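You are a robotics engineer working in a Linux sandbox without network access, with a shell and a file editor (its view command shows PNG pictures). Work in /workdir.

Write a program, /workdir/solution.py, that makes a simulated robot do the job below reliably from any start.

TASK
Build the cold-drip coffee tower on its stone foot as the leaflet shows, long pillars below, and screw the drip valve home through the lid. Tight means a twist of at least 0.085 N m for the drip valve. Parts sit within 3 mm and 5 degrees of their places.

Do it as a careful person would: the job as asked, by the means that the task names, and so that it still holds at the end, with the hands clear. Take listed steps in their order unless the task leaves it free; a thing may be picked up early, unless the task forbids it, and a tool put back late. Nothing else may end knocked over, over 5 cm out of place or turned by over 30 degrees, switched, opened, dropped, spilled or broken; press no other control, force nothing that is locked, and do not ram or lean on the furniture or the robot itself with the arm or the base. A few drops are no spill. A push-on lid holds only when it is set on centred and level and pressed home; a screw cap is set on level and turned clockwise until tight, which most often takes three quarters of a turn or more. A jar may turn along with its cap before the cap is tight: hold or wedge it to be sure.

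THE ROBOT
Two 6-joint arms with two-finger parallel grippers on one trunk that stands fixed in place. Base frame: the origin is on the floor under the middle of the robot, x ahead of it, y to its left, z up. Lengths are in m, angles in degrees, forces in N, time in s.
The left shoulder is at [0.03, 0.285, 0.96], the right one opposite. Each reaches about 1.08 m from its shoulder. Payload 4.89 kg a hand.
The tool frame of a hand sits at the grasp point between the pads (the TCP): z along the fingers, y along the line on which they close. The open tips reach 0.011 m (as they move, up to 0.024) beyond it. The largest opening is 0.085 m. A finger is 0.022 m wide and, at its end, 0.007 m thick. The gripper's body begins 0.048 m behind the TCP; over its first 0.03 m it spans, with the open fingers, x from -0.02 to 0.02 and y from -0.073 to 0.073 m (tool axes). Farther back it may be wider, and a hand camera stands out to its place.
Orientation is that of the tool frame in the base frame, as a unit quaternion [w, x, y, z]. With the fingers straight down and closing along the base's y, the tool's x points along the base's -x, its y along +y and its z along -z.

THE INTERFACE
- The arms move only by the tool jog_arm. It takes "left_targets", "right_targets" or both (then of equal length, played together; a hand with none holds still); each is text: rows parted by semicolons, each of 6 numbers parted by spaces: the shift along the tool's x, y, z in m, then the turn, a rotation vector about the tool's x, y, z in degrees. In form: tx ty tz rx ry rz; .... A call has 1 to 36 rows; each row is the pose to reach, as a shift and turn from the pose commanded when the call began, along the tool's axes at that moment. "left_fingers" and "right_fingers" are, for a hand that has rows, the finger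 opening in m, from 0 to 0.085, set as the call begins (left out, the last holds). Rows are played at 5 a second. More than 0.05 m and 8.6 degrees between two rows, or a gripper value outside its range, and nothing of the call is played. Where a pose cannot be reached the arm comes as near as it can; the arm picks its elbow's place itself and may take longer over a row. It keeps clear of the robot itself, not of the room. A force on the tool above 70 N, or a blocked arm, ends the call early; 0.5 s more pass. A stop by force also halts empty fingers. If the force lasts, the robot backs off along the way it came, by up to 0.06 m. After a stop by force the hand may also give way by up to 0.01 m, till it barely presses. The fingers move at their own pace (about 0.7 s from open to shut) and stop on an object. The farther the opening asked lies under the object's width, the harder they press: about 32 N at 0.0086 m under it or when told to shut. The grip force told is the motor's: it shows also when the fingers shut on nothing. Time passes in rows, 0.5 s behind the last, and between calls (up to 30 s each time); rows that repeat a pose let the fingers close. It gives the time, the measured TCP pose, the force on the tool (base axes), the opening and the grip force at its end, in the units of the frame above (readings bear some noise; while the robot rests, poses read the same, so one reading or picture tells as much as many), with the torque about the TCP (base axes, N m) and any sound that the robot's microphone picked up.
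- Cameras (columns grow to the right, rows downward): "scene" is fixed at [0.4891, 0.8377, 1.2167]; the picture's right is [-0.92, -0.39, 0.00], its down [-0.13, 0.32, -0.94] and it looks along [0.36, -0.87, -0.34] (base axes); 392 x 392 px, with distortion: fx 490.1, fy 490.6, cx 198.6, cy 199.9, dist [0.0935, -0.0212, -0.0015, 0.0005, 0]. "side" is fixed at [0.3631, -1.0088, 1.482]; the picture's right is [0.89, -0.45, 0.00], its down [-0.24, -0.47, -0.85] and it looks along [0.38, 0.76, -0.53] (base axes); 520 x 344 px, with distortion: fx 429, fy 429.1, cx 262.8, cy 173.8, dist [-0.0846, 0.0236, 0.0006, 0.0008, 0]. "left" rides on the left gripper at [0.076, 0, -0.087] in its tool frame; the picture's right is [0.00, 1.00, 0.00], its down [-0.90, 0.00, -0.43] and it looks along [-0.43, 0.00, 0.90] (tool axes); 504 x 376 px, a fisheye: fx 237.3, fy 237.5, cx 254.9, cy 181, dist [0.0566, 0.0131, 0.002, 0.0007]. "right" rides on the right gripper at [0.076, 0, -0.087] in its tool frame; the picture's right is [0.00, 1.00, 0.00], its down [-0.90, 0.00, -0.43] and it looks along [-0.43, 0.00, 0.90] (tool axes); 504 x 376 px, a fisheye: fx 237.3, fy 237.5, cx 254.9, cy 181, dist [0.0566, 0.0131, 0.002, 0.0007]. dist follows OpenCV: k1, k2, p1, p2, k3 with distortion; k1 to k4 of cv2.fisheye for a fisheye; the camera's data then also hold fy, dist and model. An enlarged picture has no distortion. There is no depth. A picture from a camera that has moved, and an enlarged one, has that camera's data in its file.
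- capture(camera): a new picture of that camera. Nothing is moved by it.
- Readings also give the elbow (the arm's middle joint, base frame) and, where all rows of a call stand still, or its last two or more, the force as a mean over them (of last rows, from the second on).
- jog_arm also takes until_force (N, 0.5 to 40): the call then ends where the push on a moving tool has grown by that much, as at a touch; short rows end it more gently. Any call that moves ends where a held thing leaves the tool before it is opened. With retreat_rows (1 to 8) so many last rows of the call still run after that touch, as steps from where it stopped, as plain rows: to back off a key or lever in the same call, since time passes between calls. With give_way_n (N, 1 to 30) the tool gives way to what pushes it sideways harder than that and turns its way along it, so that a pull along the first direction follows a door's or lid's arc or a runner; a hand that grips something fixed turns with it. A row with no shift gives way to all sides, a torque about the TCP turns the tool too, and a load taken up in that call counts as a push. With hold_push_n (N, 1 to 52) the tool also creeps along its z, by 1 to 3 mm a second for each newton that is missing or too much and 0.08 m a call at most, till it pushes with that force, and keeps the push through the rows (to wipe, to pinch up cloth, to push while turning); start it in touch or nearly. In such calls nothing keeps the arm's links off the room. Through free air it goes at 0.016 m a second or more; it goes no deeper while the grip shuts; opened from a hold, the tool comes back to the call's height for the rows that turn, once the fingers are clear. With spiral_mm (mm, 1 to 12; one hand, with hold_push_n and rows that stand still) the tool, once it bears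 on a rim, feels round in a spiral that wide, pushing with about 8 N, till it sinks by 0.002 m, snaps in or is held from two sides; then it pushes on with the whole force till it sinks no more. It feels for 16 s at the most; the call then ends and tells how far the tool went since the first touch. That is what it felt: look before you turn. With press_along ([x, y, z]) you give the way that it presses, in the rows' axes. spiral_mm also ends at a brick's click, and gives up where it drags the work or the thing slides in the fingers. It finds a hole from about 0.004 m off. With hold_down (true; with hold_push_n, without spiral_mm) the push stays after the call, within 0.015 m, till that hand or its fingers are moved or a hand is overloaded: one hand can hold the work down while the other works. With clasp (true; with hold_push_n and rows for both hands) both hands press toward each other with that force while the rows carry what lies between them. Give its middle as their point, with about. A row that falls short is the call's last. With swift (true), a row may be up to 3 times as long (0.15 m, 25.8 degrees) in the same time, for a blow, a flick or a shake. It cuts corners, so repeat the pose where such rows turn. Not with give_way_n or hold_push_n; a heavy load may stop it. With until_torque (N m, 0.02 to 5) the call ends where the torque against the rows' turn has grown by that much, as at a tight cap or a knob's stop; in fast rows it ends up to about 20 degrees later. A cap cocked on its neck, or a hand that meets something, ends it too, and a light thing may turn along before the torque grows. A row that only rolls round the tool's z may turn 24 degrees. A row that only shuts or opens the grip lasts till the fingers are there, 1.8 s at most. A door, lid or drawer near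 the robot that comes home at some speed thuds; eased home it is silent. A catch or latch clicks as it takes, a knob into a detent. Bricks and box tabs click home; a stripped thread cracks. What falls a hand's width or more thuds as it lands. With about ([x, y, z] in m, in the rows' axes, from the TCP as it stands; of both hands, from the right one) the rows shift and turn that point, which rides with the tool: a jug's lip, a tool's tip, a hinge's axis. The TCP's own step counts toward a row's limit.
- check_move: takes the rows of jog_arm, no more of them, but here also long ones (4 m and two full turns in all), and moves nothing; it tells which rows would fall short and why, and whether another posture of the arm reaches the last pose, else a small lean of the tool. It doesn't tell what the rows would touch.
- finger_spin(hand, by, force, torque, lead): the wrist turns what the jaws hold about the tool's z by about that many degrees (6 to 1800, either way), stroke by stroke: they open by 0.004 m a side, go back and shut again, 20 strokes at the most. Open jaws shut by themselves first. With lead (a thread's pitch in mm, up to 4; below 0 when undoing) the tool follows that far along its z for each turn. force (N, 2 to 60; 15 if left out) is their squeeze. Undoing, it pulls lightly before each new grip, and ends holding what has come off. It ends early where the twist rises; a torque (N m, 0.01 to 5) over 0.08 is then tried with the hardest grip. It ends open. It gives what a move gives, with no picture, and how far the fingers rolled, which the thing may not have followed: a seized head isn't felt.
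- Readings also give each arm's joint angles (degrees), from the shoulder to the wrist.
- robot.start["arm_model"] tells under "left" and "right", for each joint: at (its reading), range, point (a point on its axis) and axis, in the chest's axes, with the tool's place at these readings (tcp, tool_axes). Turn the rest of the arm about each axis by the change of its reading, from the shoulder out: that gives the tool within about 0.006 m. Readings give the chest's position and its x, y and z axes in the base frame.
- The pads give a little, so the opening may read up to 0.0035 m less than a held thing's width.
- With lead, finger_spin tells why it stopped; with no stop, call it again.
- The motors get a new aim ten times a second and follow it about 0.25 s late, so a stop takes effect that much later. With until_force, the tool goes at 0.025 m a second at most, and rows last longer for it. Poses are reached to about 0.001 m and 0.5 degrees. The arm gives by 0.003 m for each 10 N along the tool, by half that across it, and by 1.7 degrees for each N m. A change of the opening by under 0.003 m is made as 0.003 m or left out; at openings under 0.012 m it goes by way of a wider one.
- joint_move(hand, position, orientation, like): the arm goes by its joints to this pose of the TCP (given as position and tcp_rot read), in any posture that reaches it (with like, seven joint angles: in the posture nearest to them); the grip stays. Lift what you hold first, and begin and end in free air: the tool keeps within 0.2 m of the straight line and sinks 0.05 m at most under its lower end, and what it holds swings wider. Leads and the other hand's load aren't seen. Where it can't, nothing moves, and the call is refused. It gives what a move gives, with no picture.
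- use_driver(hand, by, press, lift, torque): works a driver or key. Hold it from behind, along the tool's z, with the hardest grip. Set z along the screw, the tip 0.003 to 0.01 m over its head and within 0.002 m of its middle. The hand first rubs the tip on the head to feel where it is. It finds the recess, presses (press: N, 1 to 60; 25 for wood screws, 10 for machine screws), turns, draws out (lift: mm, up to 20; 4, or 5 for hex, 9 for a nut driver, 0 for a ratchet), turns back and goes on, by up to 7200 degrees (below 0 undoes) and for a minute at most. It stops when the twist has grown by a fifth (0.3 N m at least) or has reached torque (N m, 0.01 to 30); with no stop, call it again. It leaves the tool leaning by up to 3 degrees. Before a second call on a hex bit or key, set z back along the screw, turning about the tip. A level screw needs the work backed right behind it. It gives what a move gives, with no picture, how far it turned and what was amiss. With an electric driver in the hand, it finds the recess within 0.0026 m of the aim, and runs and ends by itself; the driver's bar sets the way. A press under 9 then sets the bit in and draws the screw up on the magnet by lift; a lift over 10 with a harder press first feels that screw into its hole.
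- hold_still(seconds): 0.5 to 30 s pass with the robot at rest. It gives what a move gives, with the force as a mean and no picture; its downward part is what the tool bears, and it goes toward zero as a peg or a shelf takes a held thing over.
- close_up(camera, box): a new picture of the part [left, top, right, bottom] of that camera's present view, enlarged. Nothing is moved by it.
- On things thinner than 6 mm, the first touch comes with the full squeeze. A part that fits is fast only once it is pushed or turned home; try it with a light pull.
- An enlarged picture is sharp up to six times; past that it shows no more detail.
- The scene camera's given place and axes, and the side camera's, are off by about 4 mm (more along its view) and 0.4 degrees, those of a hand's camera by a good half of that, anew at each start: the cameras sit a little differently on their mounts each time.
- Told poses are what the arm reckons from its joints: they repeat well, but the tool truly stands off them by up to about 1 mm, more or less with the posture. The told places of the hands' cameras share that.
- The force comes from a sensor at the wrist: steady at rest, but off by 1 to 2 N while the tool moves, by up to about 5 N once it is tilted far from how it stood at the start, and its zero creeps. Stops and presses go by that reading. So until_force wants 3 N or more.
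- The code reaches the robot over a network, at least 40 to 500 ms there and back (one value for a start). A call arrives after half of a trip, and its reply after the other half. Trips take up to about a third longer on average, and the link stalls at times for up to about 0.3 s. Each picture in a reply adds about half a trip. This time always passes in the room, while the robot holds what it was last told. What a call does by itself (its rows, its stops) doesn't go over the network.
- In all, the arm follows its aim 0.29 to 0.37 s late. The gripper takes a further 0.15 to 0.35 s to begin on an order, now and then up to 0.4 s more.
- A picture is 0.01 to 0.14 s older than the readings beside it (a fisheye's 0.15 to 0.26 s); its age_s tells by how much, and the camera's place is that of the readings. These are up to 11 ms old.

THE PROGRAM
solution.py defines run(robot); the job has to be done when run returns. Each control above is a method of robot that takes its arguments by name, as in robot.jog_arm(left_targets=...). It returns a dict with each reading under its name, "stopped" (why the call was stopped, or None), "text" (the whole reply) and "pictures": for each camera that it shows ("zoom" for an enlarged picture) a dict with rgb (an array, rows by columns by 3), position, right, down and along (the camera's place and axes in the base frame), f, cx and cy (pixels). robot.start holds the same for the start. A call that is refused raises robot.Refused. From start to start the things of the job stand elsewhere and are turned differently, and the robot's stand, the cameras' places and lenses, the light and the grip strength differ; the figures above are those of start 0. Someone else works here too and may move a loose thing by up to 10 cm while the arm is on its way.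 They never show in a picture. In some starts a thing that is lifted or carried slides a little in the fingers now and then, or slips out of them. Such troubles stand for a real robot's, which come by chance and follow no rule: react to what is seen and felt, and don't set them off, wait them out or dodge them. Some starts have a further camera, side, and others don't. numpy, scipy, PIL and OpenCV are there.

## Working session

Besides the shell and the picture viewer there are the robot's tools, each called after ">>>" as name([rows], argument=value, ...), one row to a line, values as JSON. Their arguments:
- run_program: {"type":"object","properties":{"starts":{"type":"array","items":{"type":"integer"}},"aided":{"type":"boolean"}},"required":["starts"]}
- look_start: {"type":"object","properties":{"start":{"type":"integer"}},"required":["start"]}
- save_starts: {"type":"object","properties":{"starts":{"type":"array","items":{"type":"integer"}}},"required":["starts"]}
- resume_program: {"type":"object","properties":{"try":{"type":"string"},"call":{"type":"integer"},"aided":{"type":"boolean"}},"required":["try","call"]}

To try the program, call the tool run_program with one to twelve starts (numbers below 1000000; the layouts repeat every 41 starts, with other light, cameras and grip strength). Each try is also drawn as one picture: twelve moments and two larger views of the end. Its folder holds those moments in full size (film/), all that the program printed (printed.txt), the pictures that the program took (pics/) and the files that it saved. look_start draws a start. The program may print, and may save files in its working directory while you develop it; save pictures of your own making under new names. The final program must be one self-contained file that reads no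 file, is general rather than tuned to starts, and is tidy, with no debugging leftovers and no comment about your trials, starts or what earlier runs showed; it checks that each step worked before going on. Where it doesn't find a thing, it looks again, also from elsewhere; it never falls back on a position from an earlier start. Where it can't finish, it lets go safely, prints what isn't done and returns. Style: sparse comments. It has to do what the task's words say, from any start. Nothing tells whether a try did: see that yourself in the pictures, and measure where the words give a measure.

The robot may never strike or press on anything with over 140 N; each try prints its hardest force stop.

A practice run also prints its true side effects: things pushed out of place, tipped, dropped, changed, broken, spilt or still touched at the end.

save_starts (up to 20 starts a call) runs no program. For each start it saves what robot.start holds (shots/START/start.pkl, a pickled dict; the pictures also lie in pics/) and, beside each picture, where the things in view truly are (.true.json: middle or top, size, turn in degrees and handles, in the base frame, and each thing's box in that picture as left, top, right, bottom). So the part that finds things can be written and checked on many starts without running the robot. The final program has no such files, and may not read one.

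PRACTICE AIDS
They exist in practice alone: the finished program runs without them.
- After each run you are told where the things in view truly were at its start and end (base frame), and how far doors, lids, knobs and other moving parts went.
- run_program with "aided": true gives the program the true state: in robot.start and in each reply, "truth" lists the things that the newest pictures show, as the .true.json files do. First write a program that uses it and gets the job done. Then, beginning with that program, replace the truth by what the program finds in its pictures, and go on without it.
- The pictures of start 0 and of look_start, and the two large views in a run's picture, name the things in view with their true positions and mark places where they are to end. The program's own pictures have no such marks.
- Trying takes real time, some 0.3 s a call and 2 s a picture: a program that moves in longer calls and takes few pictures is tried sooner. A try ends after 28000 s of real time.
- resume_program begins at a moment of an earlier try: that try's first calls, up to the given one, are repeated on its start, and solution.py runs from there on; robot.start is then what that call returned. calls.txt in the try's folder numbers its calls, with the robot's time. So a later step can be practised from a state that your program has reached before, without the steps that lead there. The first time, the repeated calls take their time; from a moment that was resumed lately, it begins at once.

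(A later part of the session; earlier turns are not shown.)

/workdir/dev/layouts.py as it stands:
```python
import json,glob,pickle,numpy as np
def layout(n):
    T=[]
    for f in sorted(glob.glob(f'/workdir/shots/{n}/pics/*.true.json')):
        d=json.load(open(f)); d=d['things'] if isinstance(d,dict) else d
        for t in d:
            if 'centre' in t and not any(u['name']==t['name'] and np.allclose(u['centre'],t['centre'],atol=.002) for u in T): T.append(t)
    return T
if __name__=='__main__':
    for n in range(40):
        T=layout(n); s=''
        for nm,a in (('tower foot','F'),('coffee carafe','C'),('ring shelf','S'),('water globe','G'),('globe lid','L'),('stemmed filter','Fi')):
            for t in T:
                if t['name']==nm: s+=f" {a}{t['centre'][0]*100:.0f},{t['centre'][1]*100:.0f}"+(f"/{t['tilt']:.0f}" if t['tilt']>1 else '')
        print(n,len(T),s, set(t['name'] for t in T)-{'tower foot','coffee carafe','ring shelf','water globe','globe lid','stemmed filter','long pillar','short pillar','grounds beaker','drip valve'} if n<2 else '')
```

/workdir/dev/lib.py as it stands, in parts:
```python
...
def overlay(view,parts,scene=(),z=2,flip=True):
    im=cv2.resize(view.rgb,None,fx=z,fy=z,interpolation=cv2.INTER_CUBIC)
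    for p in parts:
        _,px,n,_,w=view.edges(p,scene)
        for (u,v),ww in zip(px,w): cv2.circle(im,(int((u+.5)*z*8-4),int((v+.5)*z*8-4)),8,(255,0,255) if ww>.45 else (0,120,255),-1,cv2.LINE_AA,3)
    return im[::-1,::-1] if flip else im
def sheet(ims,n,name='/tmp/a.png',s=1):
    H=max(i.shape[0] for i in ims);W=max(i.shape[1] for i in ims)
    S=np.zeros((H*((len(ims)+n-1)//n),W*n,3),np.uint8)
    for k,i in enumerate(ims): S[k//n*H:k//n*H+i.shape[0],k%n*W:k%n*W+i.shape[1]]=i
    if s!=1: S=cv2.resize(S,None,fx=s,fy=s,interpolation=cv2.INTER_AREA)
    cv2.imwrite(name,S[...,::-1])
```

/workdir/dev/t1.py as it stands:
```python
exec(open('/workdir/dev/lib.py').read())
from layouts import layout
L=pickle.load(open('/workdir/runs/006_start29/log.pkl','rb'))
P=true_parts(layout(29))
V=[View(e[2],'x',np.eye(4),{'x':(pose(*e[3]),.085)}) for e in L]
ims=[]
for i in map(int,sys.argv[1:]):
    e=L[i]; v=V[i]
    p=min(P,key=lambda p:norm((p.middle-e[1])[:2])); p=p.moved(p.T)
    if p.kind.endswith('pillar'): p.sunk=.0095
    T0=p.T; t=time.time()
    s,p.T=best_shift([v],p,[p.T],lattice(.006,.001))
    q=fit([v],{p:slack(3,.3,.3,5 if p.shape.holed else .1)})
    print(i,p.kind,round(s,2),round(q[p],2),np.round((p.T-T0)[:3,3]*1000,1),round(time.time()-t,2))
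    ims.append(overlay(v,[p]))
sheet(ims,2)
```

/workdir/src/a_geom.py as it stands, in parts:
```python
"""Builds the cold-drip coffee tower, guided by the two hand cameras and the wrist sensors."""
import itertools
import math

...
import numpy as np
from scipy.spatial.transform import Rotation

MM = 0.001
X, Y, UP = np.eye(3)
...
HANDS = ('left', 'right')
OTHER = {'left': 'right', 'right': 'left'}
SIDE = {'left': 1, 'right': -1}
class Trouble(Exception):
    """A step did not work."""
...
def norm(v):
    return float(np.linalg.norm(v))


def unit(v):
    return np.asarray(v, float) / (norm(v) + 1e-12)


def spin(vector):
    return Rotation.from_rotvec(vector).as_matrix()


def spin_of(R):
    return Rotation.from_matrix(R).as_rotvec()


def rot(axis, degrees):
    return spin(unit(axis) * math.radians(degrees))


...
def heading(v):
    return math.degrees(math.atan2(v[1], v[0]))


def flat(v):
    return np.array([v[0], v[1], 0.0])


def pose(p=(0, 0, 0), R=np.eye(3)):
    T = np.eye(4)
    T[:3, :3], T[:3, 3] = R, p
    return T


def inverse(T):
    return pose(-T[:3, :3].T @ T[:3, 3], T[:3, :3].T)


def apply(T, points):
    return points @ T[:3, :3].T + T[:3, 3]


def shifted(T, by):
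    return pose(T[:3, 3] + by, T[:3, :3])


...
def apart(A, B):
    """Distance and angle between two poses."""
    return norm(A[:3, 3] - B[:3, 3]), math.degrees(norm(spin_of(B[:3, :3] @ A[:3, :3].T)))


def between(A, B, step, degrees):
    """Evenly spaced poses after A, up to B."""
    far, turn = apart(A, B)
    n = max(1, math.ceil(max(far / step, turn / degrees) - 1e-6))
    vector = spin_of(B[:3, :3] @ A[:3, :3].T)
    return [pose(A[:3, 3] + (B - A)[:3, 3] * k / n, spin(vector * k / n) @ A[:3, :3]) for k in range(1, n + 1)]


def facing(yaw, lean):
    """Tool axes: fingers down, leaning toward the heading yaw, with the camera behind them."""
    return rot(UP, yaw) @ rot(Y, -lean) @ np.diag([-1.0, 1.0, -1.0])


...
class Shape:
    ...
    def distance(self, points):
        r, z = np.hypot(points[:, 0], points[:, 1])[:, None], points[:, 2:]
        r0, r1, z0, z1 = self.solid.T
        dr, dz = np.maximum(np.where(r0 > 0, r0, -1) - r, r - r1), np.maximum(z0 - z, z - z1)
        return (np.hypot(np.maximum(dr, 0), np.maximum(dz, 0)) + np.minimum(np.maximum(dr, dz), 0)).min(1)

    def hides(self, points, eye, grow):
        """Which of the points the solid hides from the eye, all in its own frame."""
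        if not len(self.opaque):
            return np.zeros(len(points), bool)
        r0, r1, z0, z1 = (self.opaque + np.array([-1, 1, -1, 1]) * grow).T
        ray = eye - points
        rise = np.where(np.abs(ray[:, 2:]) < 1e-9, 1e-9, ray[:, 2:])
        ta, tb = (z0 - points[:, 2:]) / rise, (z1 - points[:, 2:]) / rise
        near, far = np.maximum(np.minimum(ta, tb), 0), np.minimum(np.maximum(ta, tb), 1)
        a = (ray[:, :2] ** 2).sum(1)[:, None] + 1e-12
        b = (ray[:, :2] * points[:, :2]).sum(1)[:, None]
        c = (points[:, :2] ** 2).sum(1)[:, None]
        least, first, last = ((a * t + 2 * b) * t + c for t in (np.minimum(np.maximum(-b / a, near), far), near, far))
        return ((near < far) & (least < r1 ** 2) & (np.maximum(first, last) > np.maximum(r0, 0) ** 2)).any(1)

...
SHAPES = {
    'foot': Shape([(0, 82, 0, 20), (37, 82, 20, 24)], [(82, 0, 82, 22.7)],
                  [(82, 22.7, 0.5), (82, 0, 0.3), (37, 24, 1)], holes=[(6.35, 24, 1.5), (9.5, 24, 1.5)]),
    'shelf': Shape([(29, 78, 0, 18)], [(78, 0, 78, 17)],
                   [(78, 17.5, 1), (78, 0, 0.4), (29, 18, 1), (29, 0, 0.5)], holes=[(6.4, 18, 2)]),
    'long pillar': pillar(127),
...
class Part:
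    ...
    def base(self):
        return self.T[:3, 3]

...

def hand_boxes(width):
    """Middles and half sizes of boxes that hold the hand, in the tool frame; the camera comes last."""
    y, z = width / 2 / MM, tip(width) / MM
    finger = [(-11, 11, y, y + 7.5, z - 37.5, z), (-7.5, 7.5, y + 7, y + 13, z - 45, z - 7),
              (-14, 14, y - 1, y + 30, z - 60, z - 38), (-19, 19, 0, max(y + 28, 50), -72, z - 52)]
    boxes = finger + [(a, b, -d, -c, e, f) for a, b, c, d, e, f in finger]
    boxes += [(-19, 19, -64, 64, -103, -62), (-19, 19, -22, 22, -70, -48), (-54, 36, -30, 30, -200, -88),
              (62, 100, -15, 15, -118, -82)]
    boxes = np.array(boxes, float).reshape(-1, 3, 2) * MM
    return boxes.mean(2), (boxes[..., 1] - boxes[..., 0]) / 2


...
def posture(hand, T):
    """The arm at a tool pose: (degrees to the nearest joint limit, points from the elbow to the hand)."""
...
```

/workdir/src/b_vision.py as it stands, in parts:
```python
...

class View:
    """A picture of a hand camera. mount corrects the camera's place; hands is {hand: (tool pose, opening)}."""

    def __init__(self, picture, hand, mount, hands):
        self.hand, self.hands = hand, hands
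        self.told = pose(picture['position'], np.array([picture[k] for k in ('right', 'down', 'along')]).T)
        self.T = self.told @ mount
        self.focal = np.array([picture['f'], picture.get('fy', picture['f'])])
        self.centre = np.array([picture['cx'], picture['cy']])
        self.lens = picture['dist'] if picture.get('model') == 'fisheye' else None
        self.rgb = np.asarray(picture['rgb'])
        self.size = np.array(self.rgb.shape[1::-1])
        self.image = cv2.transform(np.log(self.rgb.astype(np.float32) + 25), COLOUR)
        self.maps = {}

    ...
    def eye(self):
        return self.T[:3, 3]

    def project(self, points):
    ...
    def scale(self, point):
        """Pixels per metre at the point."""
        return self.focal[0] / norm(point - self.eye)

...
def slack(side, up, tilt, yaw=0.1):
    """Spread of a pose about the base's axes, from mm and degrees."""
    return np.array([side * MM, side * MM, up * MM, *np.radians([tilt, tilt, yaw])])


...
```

View /tmp/a.png

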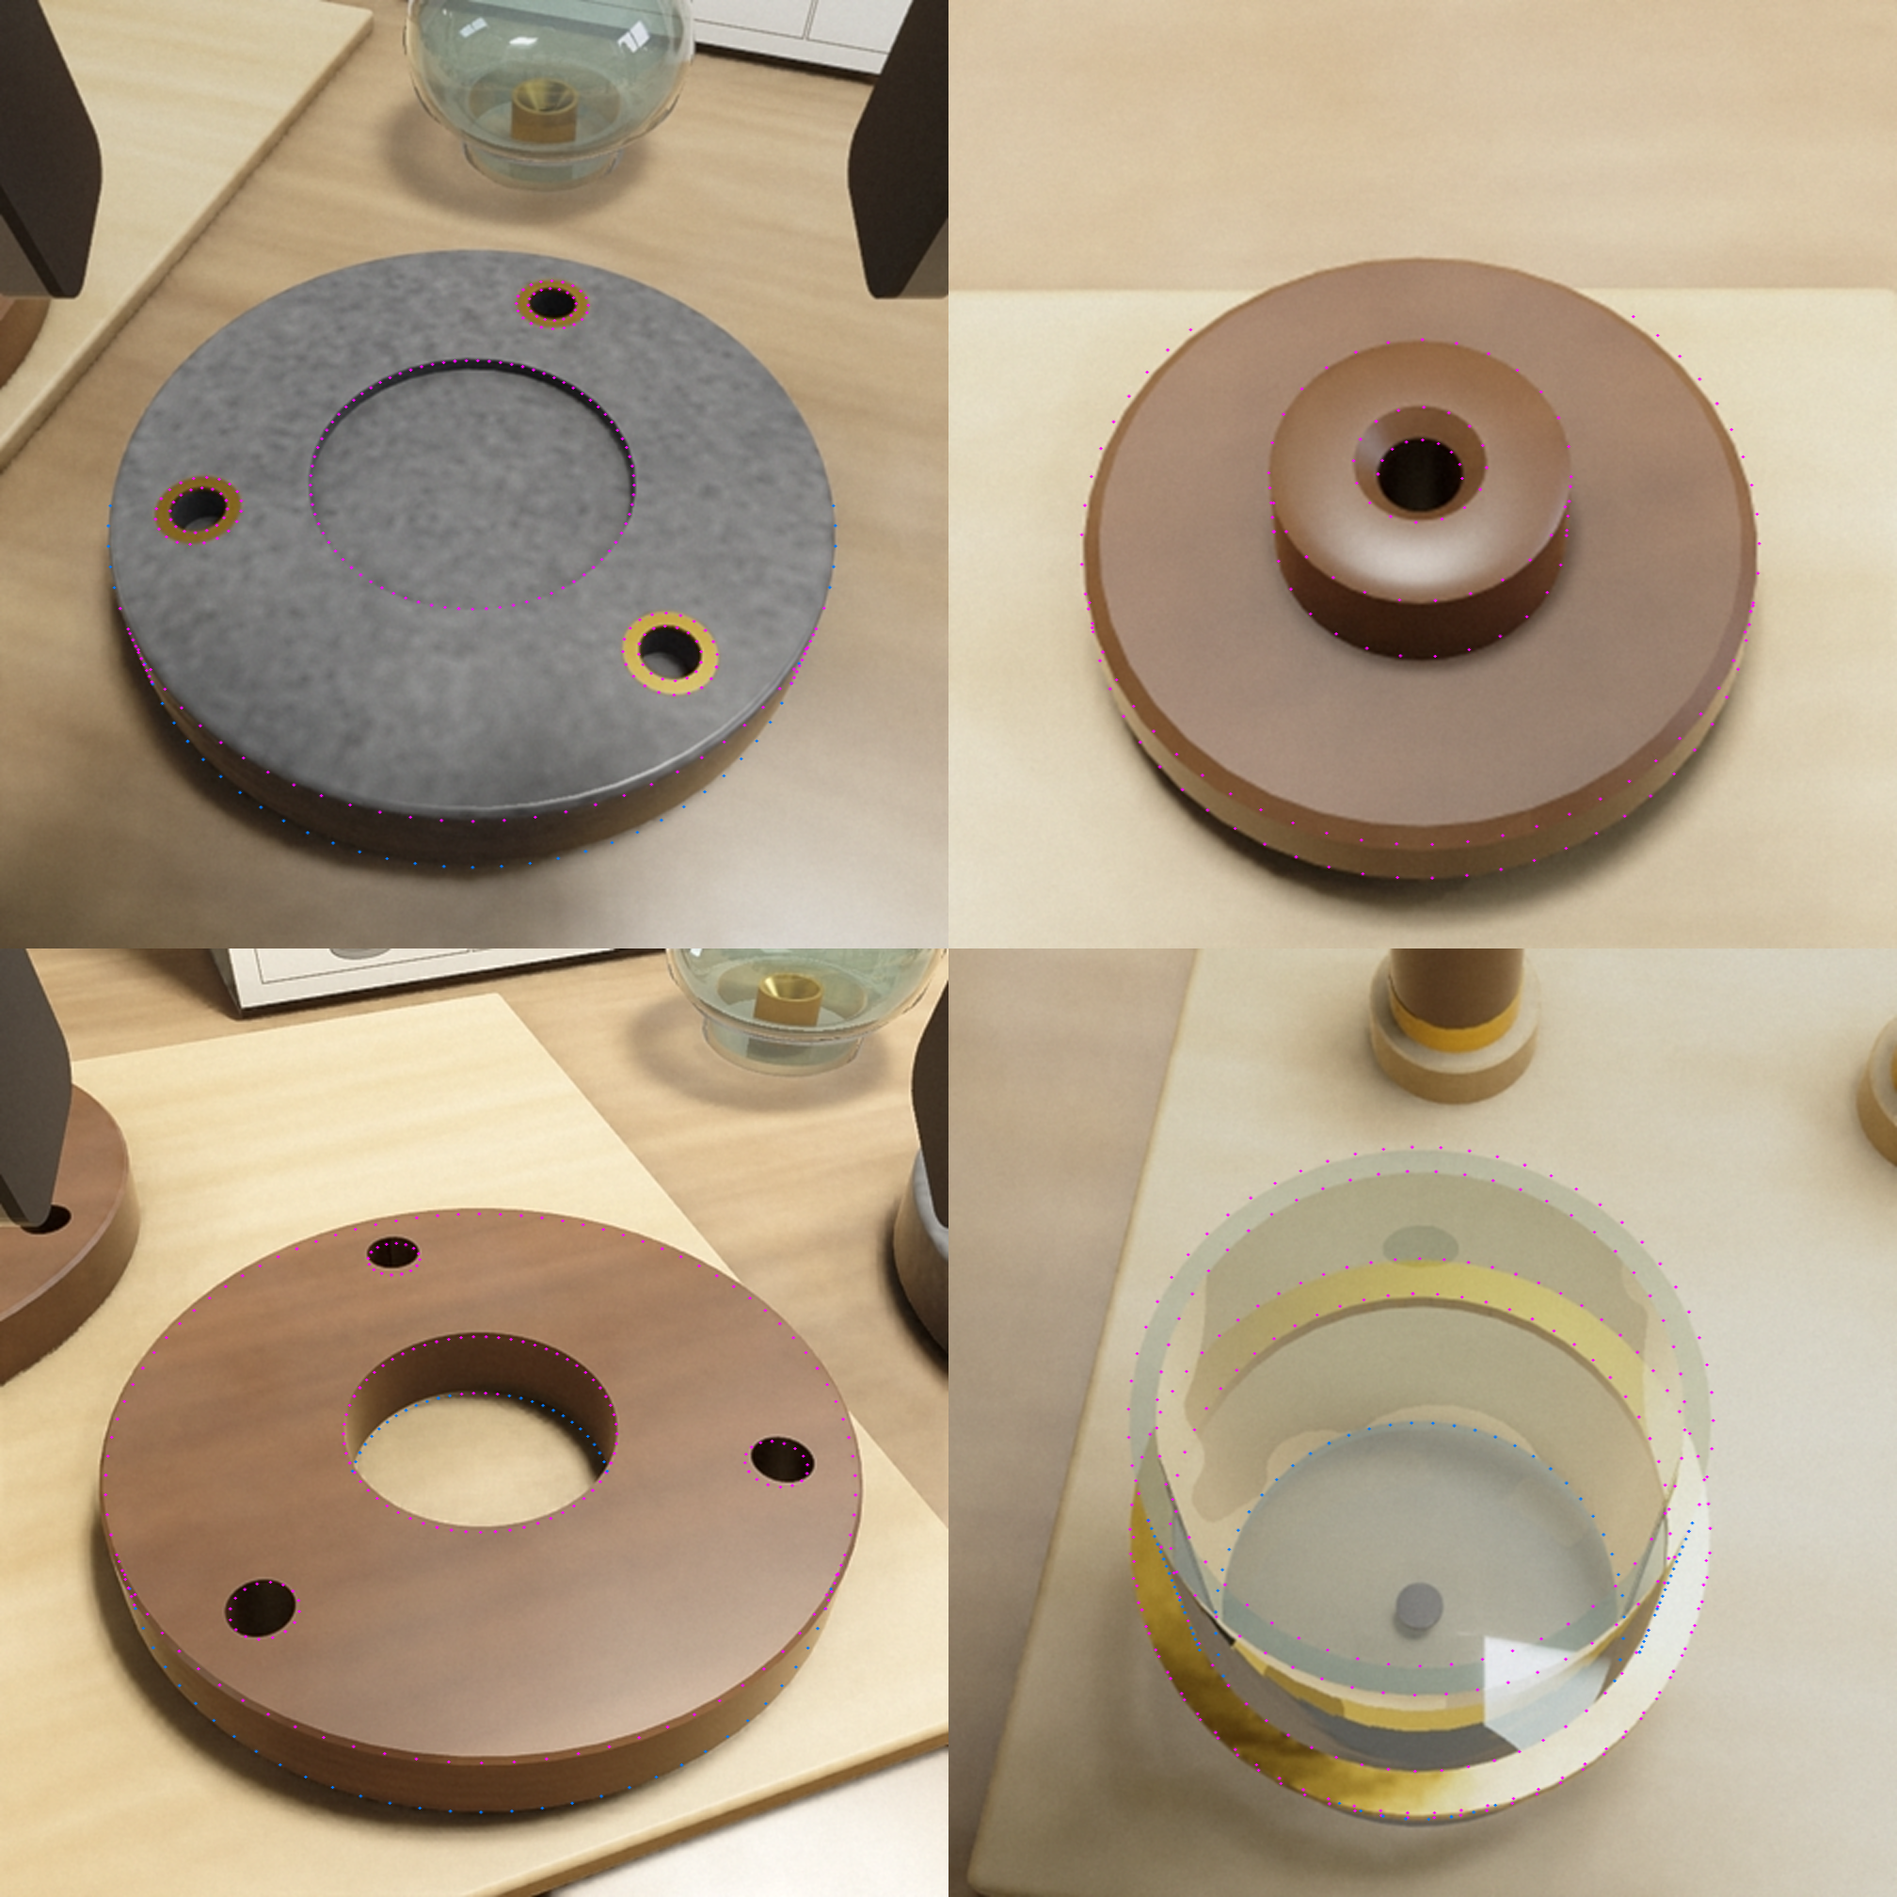

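```bash
cd /workdir/dev; python3 t1.py 13 14 5 7
```

```text
13 carafe 0.16 0.48 [ 0.4 -2.2  0.3] 0.04
14 globe 0.1 0.34 [-6.8  1.4 -0.1] 0.04
5 filter 0.22 0.66 [ 4.1 -0.3 -0.1] 0.03
7 long pillar 0.19 0.66 [ 6.1  1.2 -0. ] 0.03
```

View /tmp/a.png

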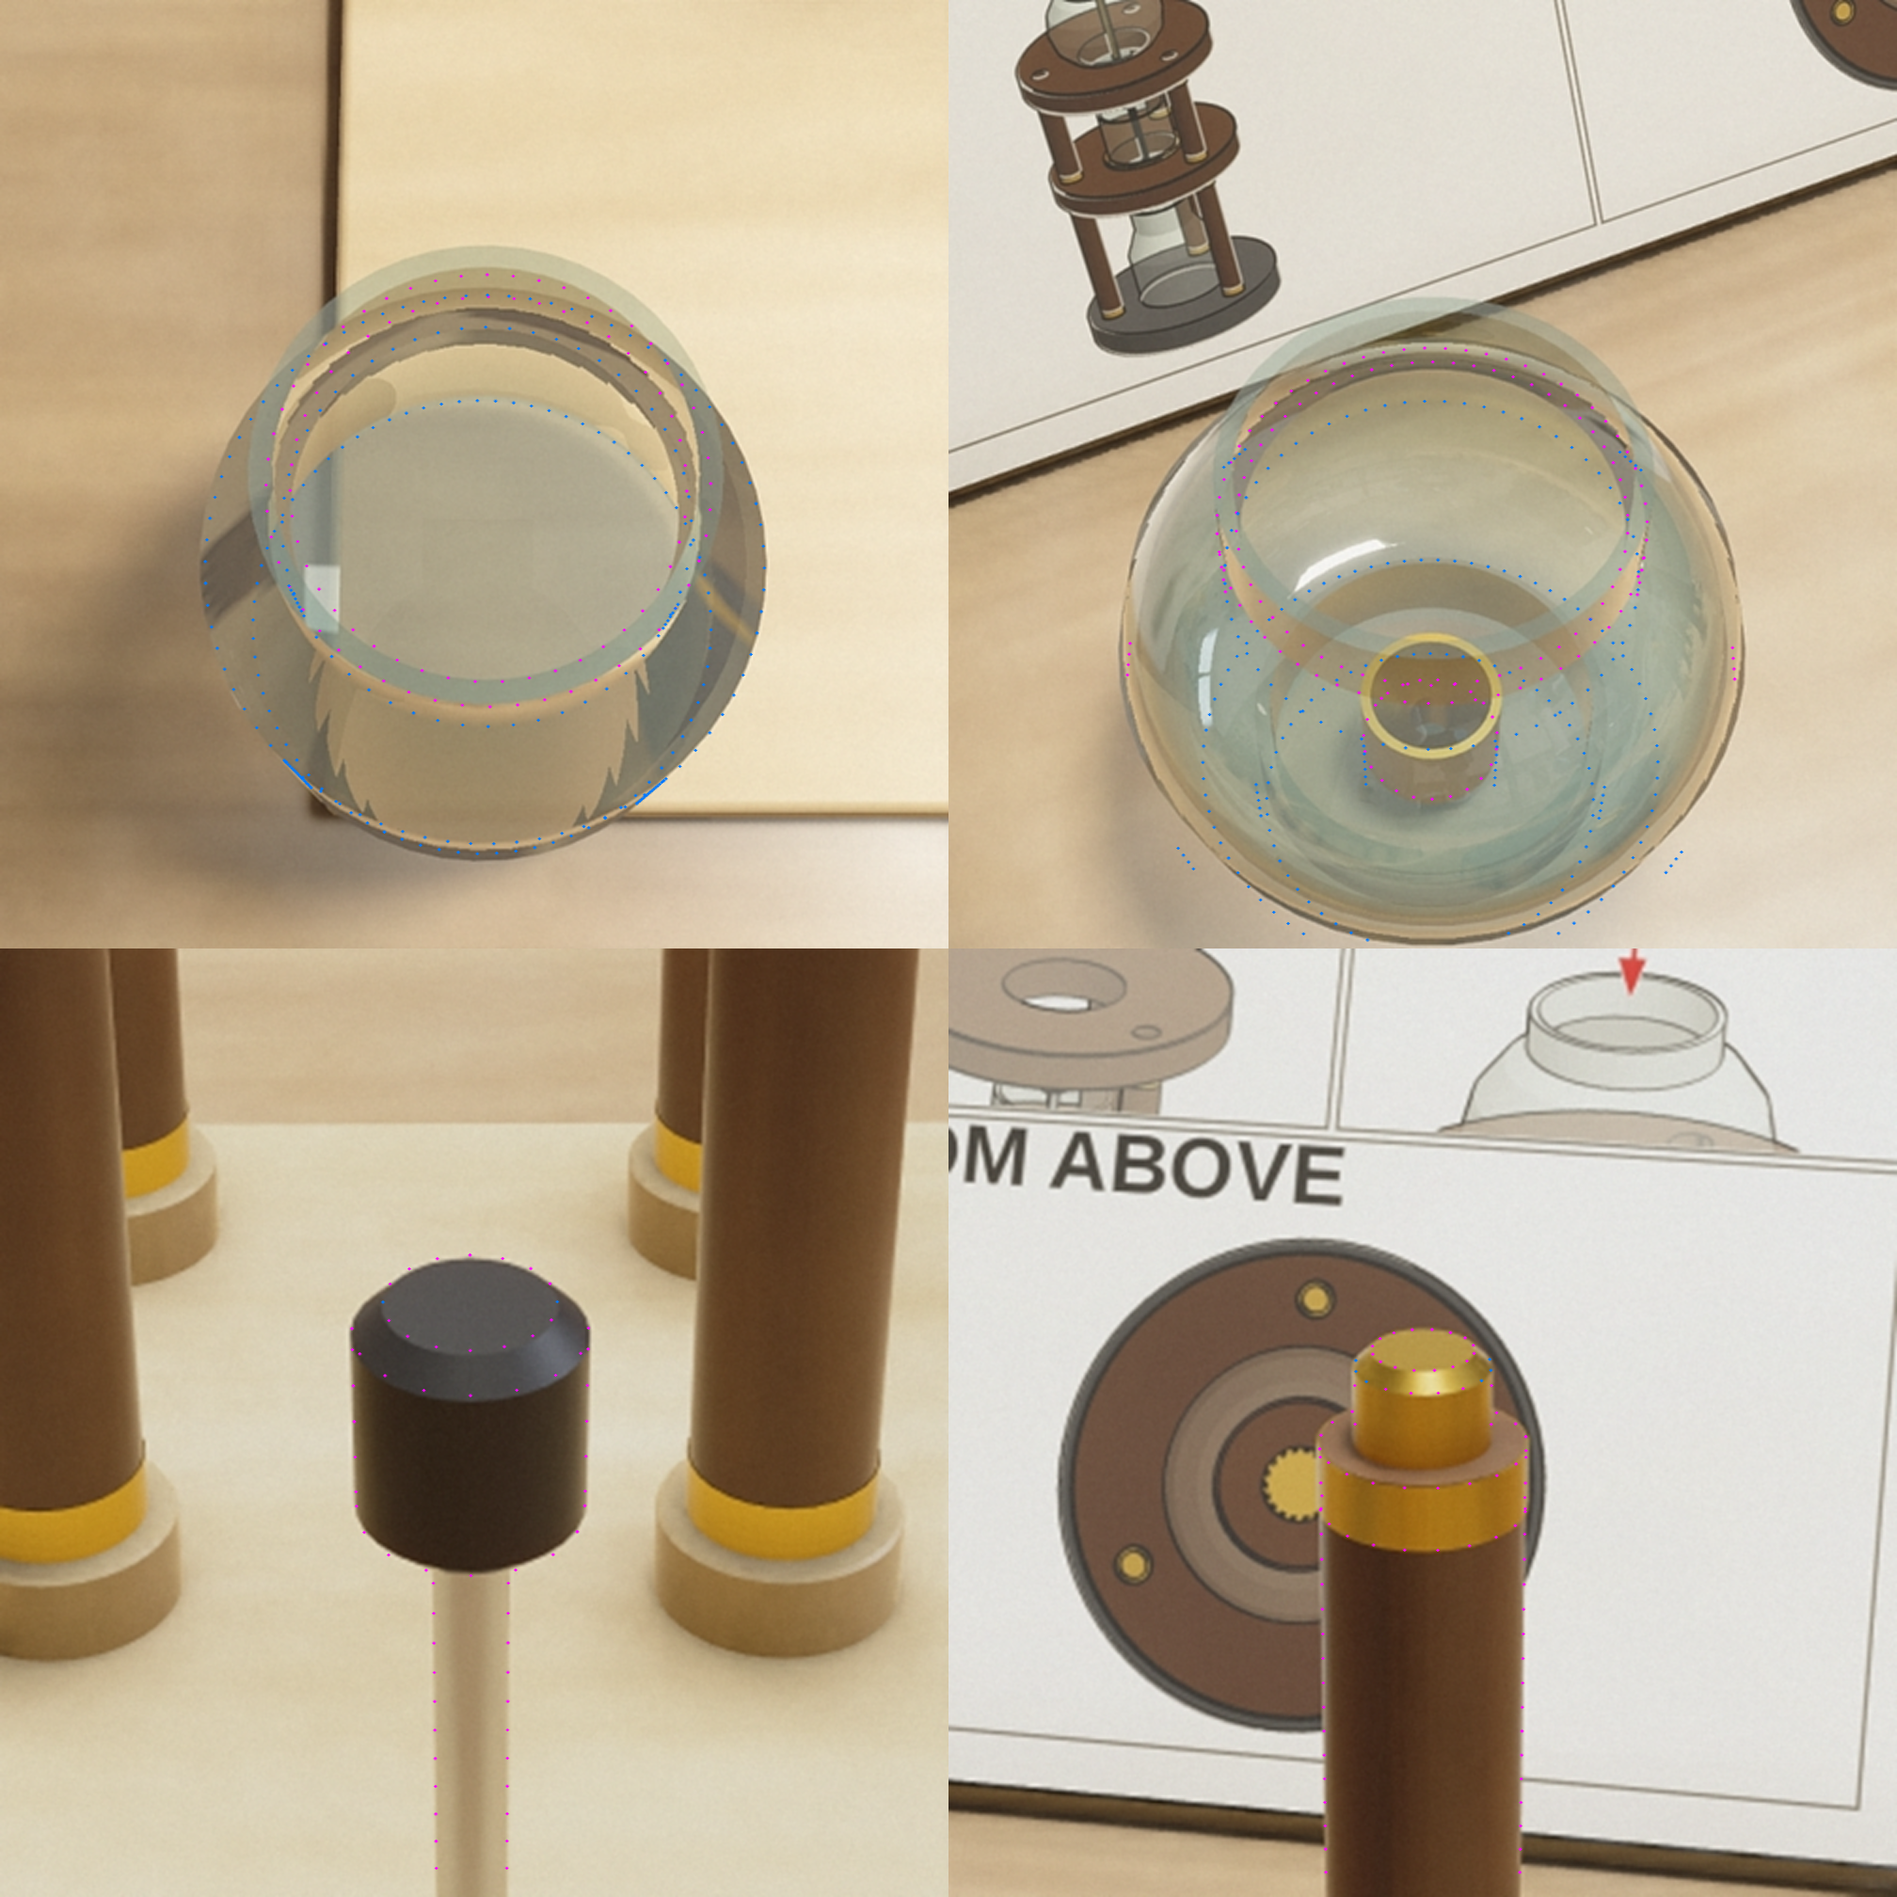

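```bash
cd /workdir/src; cat > c_cell.py <<'E'


# ---------------------------------------------------------------- moving and looking

CLUTTER = 0.87      # nothing loose on the table stands higher
CUBE = np.array(list(itertools.product((-1, 0, 1), repeat=3)), float)


class Slipped(Trouble):
    """A held part left the fingers."""


class Cell:
    """The robot, and what it knows of the things round it."""

    def __init__(self, robot):
        self.robot, self.reading = robot, dict(robot.start)
        self.mount = {hand: np.eye(4) for hand in HANDS}
        self.parts = []
        self.fixtures = np.zeros((0, 3))

    def tool(self, hand):
        w, x, y, z = self.reading[hand + '_tcp_rot']
        return pose(self.reading[hand + '_position'], Rotation.from_quat([x, y, z, w]).as_matrix())

    def width(self, hand):
        return float(np.clip(self.reading[hand + '_grip_width'], 0, 0.085))

    def force(self, hand):
        return np.array(self.reading[hand + '_ft_force'], float)

    def torque(self, hand):
        return np.array(self.reading[hand + '_wrist_torque'], float)

    def held(self, hand):
        return next((part for part in self.parts if part.hand == hand), None)

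    def call(self, name, **arguments):
        try:
            reply = getattr(self.robot, name)(**arguments)
        except self.robot.Refused as refusal:
            raise Trouble(f'{name} was refused: {refusal}')
        self.reading.update(reply)
        for part in self.parts:
            if part.hand:
                part.T = self.tool(part.hand) @ part.grip
        return reply

    def play(self, hand, poses, fingers=None, **options):
        """One call through the poses, reckoned from the measured pose. Returns why it stopped early, or None."""
        steps = [inverse(self.tool(hand)) @ T for T in poses]
        options[hand + '_targets'] = ';'.join(
            ' '.join(f'{v:.5f}' for v in (*S[:3, 3], *np.degrees(spin_of(S[:3, :3])))) for S in steps)
        if fingers is not None:
            options[hand + '_fingers'] = round(float(np.clip(fingers, 0, 0.085)), 4)
        before = self.width(hand)
        stopped = self.call('jog_arm', **options)['stopped']
        part = self.held(hand)
        if part and fingers is None and self.width(hand) < before - 5 * MM:
            part.hand = None
            raise Slipped(f'the {part.kind} slipped out of the fingers')
        return stopped

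    def move(self, hand, *stops, step=0.03, fingers=None):
        """Straight lines through free air, easing in and out of each."""
        for stop in stops:
            start = self.tool(hand)
            far, turn = apart(start, stop)
            n = math.ceil(1.5 * max(far / step, turn / 5.5, 0.5))
            vector = spin_of(stop[:3, :3] @ start[:3, :3].T)
            rows = [pose(start[:3, 3] + (stop - start)[:3, 3] * t, spin(vector * t) @ start[:3, :3])
                    for t in (s * s * (3 - 2 * s) for s in np.arange(1, n + 1) / n)]
            rows += [stop] * (stop is stops[-1])
            for k in range(0, len(rows), 34):
                stopped = self.play(hand, rows[k:k + 34], fingers)
                if stopped:
                    raise Trouble(f'the {hand} arm was stopped: {stopped}')

    def feel(self, hand, goal, limit, step=2 * MM):
        """Goes toward goal until the push on the tool has grown by limit. True if it touched."""
        rows = between(self.tool(hand), goal, step, 2)
        for k in range(0, len(rows), 35):
            if self.play(hand, rows[k:k + 35] + rows[k:k + 35][-1:], until_force=limit):
                return True
        return False

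    def rest(self, hand, fingers=None, rows=3):
        self.play(hand, [self.tool(hand)] * rows, fingers)

    def cloud(self, hand, without=(), extra=()):
        """Points on everything that this arm must keep off."""
        other = OTHER[hand]
        T = self.tool(other)
        middle, half = hand_boxes(self.width(other))
        points = [self.fixtures, apply(T, (middle[:, None] + half[:, None] * CUBE).reshape(-1, 3))]
        chain = posture(other, T)[1]
        if chain is not None:
            ball = 0.06 * CUBE / np.maximum(np.linalg.norm(CUBE, axis=1, keepdims=True), 1)
            points += [a + (b - a) * t + ball for a, b in zip(chain, chain[1:])
                       for t in np.linspace(0, 1, 2 + int(norm(b - a) / 0.06))]
        points += [apply(part.T, part.shape.cloud) for part in [*self.parts, *extra]
                   if part.hand != hand and part not in without]
        return np.vstack(points)

    @staticmethod
    def lowest(T, width, load=None):
        middle, half = hand_boxes(width)
        low = (apply(T, middle)[:, 2] - half @ np.abs(T[2, :3])).min()
        return min(low, apply(T @ load.grip, load.shape.cloud[::5])[:, 2].min()) if load else low

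    @staticmethod
    def clearance(hand, T, width, cloud, load=None, room=8):
        """The least gap, up to 4 cm, between the cloud and the arm with its load; -1 out of reach."""
        spare, chain = posture(hand, T)
        if spare < room:
            return -1.0
        gap = 0.04
        local = apply(inverse(T), cloud)
        near = local[(np.abs(local - [0.023, 0, -0.09]) < [0.117, 0.115, 0.155]).all(1)]
        if len(near):
            middle, half = hand_boxes(width)
            out = np.abs(near[:, None] - middle) - half
            gap = min(gap, math.sqrt((np.maximum(out, 0) ** 2).sum(2).min()) or out.max(2).min())
        high = cloud[cloud[:, 2] > chain[:, 2].min() - 0.11]
        if len(high):
            for a, b, radius in zip(chain, chain[1:], (0.065, 0.062, 0.06, 0.052)):
                along = np.clip((high - a) @ (b - a) / norm(b - a) ** 2, 0, 1)[:, None]
                gap = min(gap, math.sqrt(((high - a - along * (b - a)) ** 2).sum(1).min()) - radius)
        if load:
            local = apply(inverse(load.grip), local)
            size = np.array([load.shape.radius, load.shape.radius, load.shape.height / 2])
            near = local[(np.abs(local - size * UP) < size + 0.04).all(1)]
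            if len(near):
                gap = min(gap, load.shape.distance(near).min())
        return gap

    def route(self, hand, A, B, width, cloud, load=None):
        """Stops from A to B that keep well clear of the cloud and above the clutter; None if there are none."""
        ends = [(E[:3, 3], self.clearance(hand, E, width, cloud, load, 0), self.lowest(E, width, load)) for E in (A, B)]
        room = min(6, posture(hand, A)[0] - 2, posture(hand, B)[0] - 2)

        def free(T):
            floor = min(CLUTTER, *(low - 4 * MM + 2 * norm(flat(T[:3, 3] - p)) for p, _, low in ends))
            need = min(0.02, *(gap - 2 * MM + 0.15 * max(0, norm(T[:3, 3] - p) - 0.06) for p, gap, _ in ends))
            return self.lowest(T, width, load) >= floor and self.clearance(hand, T, width, cloud, load, room) >= need

        def open_way(P, Q):
            poses = between(P, Q, 0.015, 4)[:-1]
            return all(map(free, poses[len(poses) // 2::3] + poses))

        if open_way(A, B):
            return [B]
        nodes = [A, B]
        for E, rise, pull in itertools.product((A, B), (0.03, 0.06, 0.1, 0.14, 0.19, 0.25, 0.32), (0, 0.04, 0.1, 0.2)):
            T = shifted(E, UP * rise + unit(flat([0.06, 0.42 * SIDE[hand], 0] - E[:3, 3])) * pull)
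            if T[2, 3] < 1.35 and free(T):
                nodes.append(T)
        places = np.array([T[:3, 3] for T in nodes])
        cost = np.linalg.norm(places[:, None] - places, axis=2) + 0.05
        checked = set()
        while True:
            before = dijkstra(cost, indices=1, return_predecessors=True)[1]
            if before[0] < 0:
                return None
            way = [0]
            while way[-1] != 1:
                way.append(before[way[-1]])
            for i, j in zip(way, way[1:]):
                if (i, j) not in checked and not open_way(nodes[i], nodes[j]):
                    cost[i, j] = cost[j, i] = np.inf
                    break
                checked.add((i, j))
            else:
                return [nodes[k] for k in way[1:]]

    def travel(self, hand, goal, fingers=None):
        width = self.width(hand) if fingers is None else max(fingers, self.width(hand))
        stops = self.route(hand, self.tool(hand), goal, width, self.cloud(hand), self.held(hand))
        if stops is None:
            raise Trouble(f'the {hand} arm finds no free way')
        self.move(hand, *stops[:-1])
        self.move(hand, stops[-1], fingers=fingers)

    def as_view(self, picture, hand):
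        return View(picture, hand, self.mount[hand], {h: (self.tool(h), self.width(h)) for h in HANDS})

    def wide(self, hand):
        return self.as_view(self.call('capture', camera=hand)['pictures'][hand], hand)

    def zoom(self, hand, points, margin=0.012):
        """An enlarged picture of the points."""
        lens = self.robot.start['pictures'][hand]
        mounted = inverse(self.start_tool[hand]) @ told_pose(lens)
        view = View(lens, hand, np.eye(4), {})
        view.T = self.tool(hand) @ mounted
        pixels = view.project(points)
        low, high = pixels.min(0).clip(0, view.size), pixels.max(0).clip(0, view.size)
        half = max(36, (high - low).max() / 2 + margin * view.scale(points.mean(0)))
        if half > 140:
            return self.wide(hand)
        middle = ((low + high) / 2).clip(half, view.size - half)
        box = [round(float(v), 1) for v in (*(middle - half), *(middle + half))]
        return self.as_view(self.call('close_up', camera=hand, box=box)['pictures']['zoom'], hand)

    @staticmethod
    def viewpoint(target, yaw, elevation, distance):
        """The tool pose whose camera sees the target along the heading yaw, a little clear of the fingers."""
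        R = facing(yaw, 90 - elevation - 22)
        sight = rot(UP, yaw) @ rot(Y, elevation) @ X
        return pose(target - sight * distance - R @ [0.076, 0, -0.087], R)
E
python3 - <<'E'
import re
s=open('/workdir/src/a_geom.py').read()
s=s.replace("from scipy.spatial.transform import Rotation","from scipy.sparse.csgraph import dijkstra\nfrom scipy.spatial.transform import Rotation")
s=s.replace("""        r0, r1, z0, z1 = (self.opaque + np.array([-1, 1, -1, 1]) * grow).T
""","""        r0, r1, z0, z1 = (self.opaque + np.array([-1, 1, -1, 1]) * grow).T
""")
s=s.replace("def hand_boxes(width):","@functools.lru_cache(64)\ndef hand_boxes(width):").replace("import itertools\n","import functools\nimport itertools\n")
open('/workdir/src/a_geom.py','w').write(s)
s=open('/workdir/src/b_vision.py').read()
s=s.replace("""class View:
""","""def told_pose(picture):
    return pose(picture['position'], np.array([picture[k] for k in ('right', 'down', 'along')]).T)


class View:
""",1)
s=s.replace("""        self.told = pose(picture['position'], np.array([picture[k] for k in ('right', 'down', 'along')]).T)
""","""        self.told = told_pose(picture)
""")
open('/workdir/src/b_vision.py','w').write(s)
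s=open('/workdir/src/c_cell.py').read()
s=s.replace("""        self.fixtures = np.zeros((0, 3))
""","""        self.fixtures = np.zeros((0, 3))
        self.start_tool = {hand: self.tool(hand) for hand in HANDS}
""")
open('/workdir/src/c_cell.py','w').write(s)
E
cat > /workdir/dev/x1.py <<'E'
import pickle
NAMES={'tower foot':'foot','ring shelf':'shelf','coffee carafe':'carafe','grounds beaker':'beaker','stemmed filter':'filter','water globe':'globe','globe lid':'lid','drip valve':'valve','long pillar':'long pillar','short pillar':'short pillar'}
def run(robot):
    c=Cell(robot); T=robot.start['truth']; T=T['things'] if isinstance(T,dict) else T
    for t in T:
        if t['name'] in NAMES:
            k=NAMES[t['name']]; c.parts.append(Part(k,pose(np.array(t['centre'])-UP*SHAPES[k].height/2,rot(UP,t['yaw']+90))))
    log=[]
    park={h:pose([.5,SIDE[h]*.5,1.1],facing(0,15)) for h in HANDS}
    for h in HANDS: c.travel(h,park[h])
    for h,kinds in (('left',('foot','shelf','carafe','globe')),('right',('foot','lid','beaker','filter','valve'))):
        for k in kinds:
            p=min([p for p in c.parts if p.kind==k],key=lambda p:p.base[0])
            y0=heading(p.base-[.06,.42*SIDE[h],0])
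            for dy,el in ((0,12),(-40,25),(45,35),(0,50),(-50,65),(30,80)):
                if k in('foot','shelf') and el<20: continue
                for d in (.2,.24,.28,.33,.4):
                    G=c.viewpoint(p.middle,y0+dy,el,d)
                    if c.lowest(G,.085)>.79 and c.clearance(h,G,.085,c.cloud(h))>.02: break
                else: print('skip',k,dy,el); continue
                try: c.travel(h,G)
                except Trouble as e: print(e); continue
                a=c.tool(h); c.rest(h); b=c.tool(h)
                v=c.zoom(h,apply(p.T,p.shape.cloud)); v.image=None
                print(k,dy,el,d,np.round(np.array(apart(a,G))*[1000,1],2),np.round(np.array(apart(a,b))*[1000,1],2),round(v.focal[0]),c.reading['time_s'])
                log.append((k,p.T,dict(v.__dict__)))
        c.travel(h,park[h])
    pickle.dump(log,open('log.pkl','wb'))
E
cd /workdir; cat src/[abc]_*.py dev/x1.py > solution.py; python3 -c "import solution"
```

```text
(no output)
```

>>> run_program(starts=[29], aided=true)

```text
start 29: the program ran to its end; ended at 436 s after 200 calls; force stops 0; side effects: none; picture: runs/018_start29/film.png
truly, at the start (base frame, m): tower foot middle [0.785, -0.03, 0.752], turned -90.0 degrees; long pillar middle [0.895, -0.195, 0.812], turned -90.0 degrees; long pillar middle [0.895, -0.265, 0.812], turned -90.0 degrees; long pillar middle [0.895, -0.335, 0.812], turned -90.0 degrees; ring shelf middle [0.782, 0.179, 0.757], turned -90.0 degrees; short pillar middle [0.83, -0.195, 0.795], turned -90.0 degrees; short pillar middle [0.83, -0.265, 0.795], turned -90.0 degrees; short pillar middle [0.83, -0.335, 0.795], turned -90.0 degrees; ring shelf middle [0.918, 0.311, 0.757], turned -90.0 degrees; coffee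 carafe middle [0.724, 0.377, 0.791], turned -159.0 degrees; grounds beaker middle [0.744, -0.205, 0.786], turned -90.0 degrees; stemmed filter middle [0.742, -0.305, 0.793], turned -90.0 degrees; water globe middle [0.949, 0.004, 0.781], turned 129.0 degrees; globe lid middle [0.885, -0.409, 0.761], turned 109.0 degrees; drip valve middle [0.742, -0.4, 0.803], turned 90.0 degrees; wide glassware board middle [0.85, 0.245, 0.744], turned -90.0 degrees
truly, at the end (base frame, m): tower foot middle [0.785, -0.03, 0.752], turned -90.0 degrees; long pillar middle [0.895, -0.195, 0.812], turned -90.0 degrees; long pillar middle [0.895, -0.265, 0.812], turned -90.0 degrees; long pillar middle [0.895, -0.335, 0.812], turned -90.0 degrees; ring shelf middle [0.782, 0.179, 0.757], turned -90.0 degrees; short pillar middle [0.83, -0.195, 0.795], turned -90.0 degrees; short pillar middle [0.83, -0.265, 0.795], turned -90.0 degrees; short pillar middle [0.83, -0.335, 0.795], turned -90.0 degrees; ring shelf middle [0.918, 0.311, 0.757], turned -90.0 degrees; coffee carafe middle [0.724, 0.377, 0.791], turned -159.0 degrees; grounds beaker middle [0.744, -0.205, 0.786], turned -90.0 degrees; stemmed filter middle [0.742, -0.305, 0.793], turned -90.0 degrees; water globe middle [0.949, 0.004, 0.781], turned 129.0 degrees; globe lid middle [0.885, -0.409, 0.761], turned 109.0 degrees; drip valve middle [0.742, -0.4, 0.803], turned 90.0 degrees
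foot -40 25 0.2 [0.94 0.14] [0. 0.] 420 19.0
foot 45 35 0.2 [0.7  0.41] [0.14 0.  ] 424 30.3
foot 0 50 0.2 [0.35 0.12] [0. 0.] 431 37.7
foot -50 65 0.2 [0.83 0.11] [0.1 0. ] 439 45.5
skip foot 30 80
shelf -40 25 0.24 [0.16 0.31] [0.22 0.1 ] 583 55.0
shelf 45 35 0.2 [0.91 0.14] [0.1 0. ] 456 66.5
shelf 0 50 0.2 [1.23 0.3 ] [0.32 0.  ] 464 74.0
shelf -50 65 0.2 [0.68 0.51] [0.1 0. ] 475 81.9
shelf 30 80 0.2 [0.98 0.24] [0.1 0. ] 480 91.5
carafe 0 12 0.2 [0.4  0.26] [0.22 0.  ] 760 101.3
carafe -40 25 0.2 [0.29 0.26] [0.1 0. ] 725 108.6
carafe 45 35 0.2 [0.21 0.19] [0.2 0. ] 720 119.3
carafe 0 50 0.2 [0.27 0.25] [0. 0.] 747 126.5
carafe -50 65 0.2 [0.45 0.3 ] [0.   0.16] 823 132.7
carafe 30 80 0.2 [0.4  0.41] [0. 0.] 970 140.3
globe 0 12 0.2 [0.32 0.38] [0.2 0. ] 815 149.7
globe -40 25 0.2 [0.63 0.41] [0.1 0. ] 780 157.1
globe 45 35 0.2 [0.66 0.27] [0.2 0. ] 780 168.1
globe 0 50 0.2 [0.38 0.27] [0.22 0.  ] 771 175.4
skip globe -50 65
skip globe 30 80
foot -40 25 0.2 [0.68 0.17] [0.2 0. ] 422 195.7
foot 45 35 0.2 [0.67 0.38] [0.1 0. ] 423 207.1
foot 0 50 0.2 [1.01 0.26] [0.3 0. ] 433 214.9
foot -50 65 0.2 [0.37 0.28] [0.1  0.11] 444 222.6
foot 30 80 0.2 [1.04 0.26] [0.22 0.  ] 453 232.3
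lid 0 12 0.28 [0.33 0.35] [0.1 0. ] 1629 243.9
lid -40 25 0.28 [1.09 0.29] [0.2  0.15] 1629 252.4
lid 45 35 0.2 [0.46 0.24] [0.2 0. ] 1188 263.5
lid 0 50 0.2 [0.82 0.31] [0.3 0. ] 1185 271.2
lid -50 65 0.2 [0.62 0.12] [0.22 0.  ] 1198 279.2
lid 30 80 0.24 [0.52 0.17] [0.1 0. ] 1445 288.8
beaker 0 12 0.2 [0.62 0.33] [0.1 0. ] 873 297.6
beaker -40 25 0.2 [0.53 0.35] [0.1  0.15] 825 304.8
beaker 45 35 0.2 [0.55 0.03] [0.22 0.  ] 816 315.5
beaker 0 50 0.2 [0.29 0.4 ] [0.22 0.11] 839 323.1
beaker -50 65 0.2 [0.5 0.3] [0.2  0.11] 909 330.6
beaker 30 80 0.2 [0.63 0.15] [0.1 0. ] 1006 339.8
filter 0 12 0.2 [0.75 0.12] [0. 0.] 786 349.0
filter -40 25 0.2 [0.58 0.29] [0.17 0.11] 794 356.1
filter 45 35 0.24 [0.59 0.33] [0.1 0. ] 1000 365.5
filter 0 50 0.2 [0.19 0.33] [0.   0.11] 917 371.1
filter -50 65 0.2 [0.76 0.35] [0.14 0.11] 1093 377.2
filter 30 80 0.2 [0.77 0.47] [0.2  0.11] 1476 384.8
valve 0 12 0.2 [0.61 0.48] [0. 0.] 707 394.0
valve -40 25 0.2 [0.42 0.29] [0.2  0.19] 744 401.4
valve 45 35 0.2 [1.24 0.56] [0.14 0.  ] 780 410.8
valve 0 50 0.2 [0.9  0.32] [0.1 0. ] 881 416.6
valve -50 65 0.2 [0.74 0.33] [0.17 0.  ] 1099 422.8
valve 30 80 0.2 [0.87 0.41] [0.1 0. ] 1540 430.5
```

```bash
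cd /workdir/dev; cat >> lib.py <<'E'
def revive(d):
    v=View.__new__(View); v.__dict__.update(d); v.maps={}
    v.image=cv2.transform(np.log(v.rgb.astype(np.float32)+25),COLOUR); return v
E
cat > t2.py <<'E'
exec(open('/workdir/dev/lib.py').read())
L=[(k,T,revive(d)) for k,T,d in pickle.load(open('/workdir/runs/018_start29/log.pkl','rb'))]
M={}
for h in HANDS:
    V=[v for k,T,v in L if k=='foot' and v.hand==h]; T=L[0][1]; f=Part('foot',T)
    for it in range(3):
        q=fit(V,{f:slack(5,.1,.05,2)},start=[3*MM,1.5*MM,1*MM][it],wobble=.4*MM,mounts=True)
        m=inverse(V[0].told)@V[0].T
        print(h,q[f],np.round((f.T-T)[:3,3]*1000,2),np.round(m[:3,3]*1000,2),np.round(np.degrees(spin_of(m[:3,:3])),2))
    M[h]=m
for k,T,v in L: v.T=v.told@M[v.hand]
if __name__=='__main__':
  ims=[]
  for kind in sys.argv[1:]:
    V=[v for k,T,v in L if k==kind]; T=[T for k,T,v in L if k==kind][0]; p=Part(kind,T)
    ims+=[overlay(v,[p],z=1) for v in V]
  sheet(ims,4)
E
python3 t2.py carafe globe
```

```text
left 0.7321996920431164 [ 0.44 -0.35  0.02] [ 1.75 -0.76  5.29] [ 0.03 -0.   -0.15]
left 0.7321875159938945 [ 0.5  -0.37  0.04] [ 1.77 -0.77  5.35] [ 0.02  0.   -0.17]
left 0.7317151934193495 [ 0.5  -0.38  0.06] [ 1.75 -0.79  5.34] [ 0.01  0.01 -0.18]
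right 0.7468230955271998 [ 0.43 -0.5   0.04] [-0.03 -0.86 -0.65] [ 0.07 -0.04  0.09]
right 0.7478048883695363 [ 0.41 -0.5   0.07] [ 0.06 -0.87 -0.69] [ 0.06 -0.06  0.12]
right 0.7476464296702955 [ 0.41 -0.49  0.11] [ 0.1  -0.86 -0.72] [ 0.06 -0.07  0.13]
```

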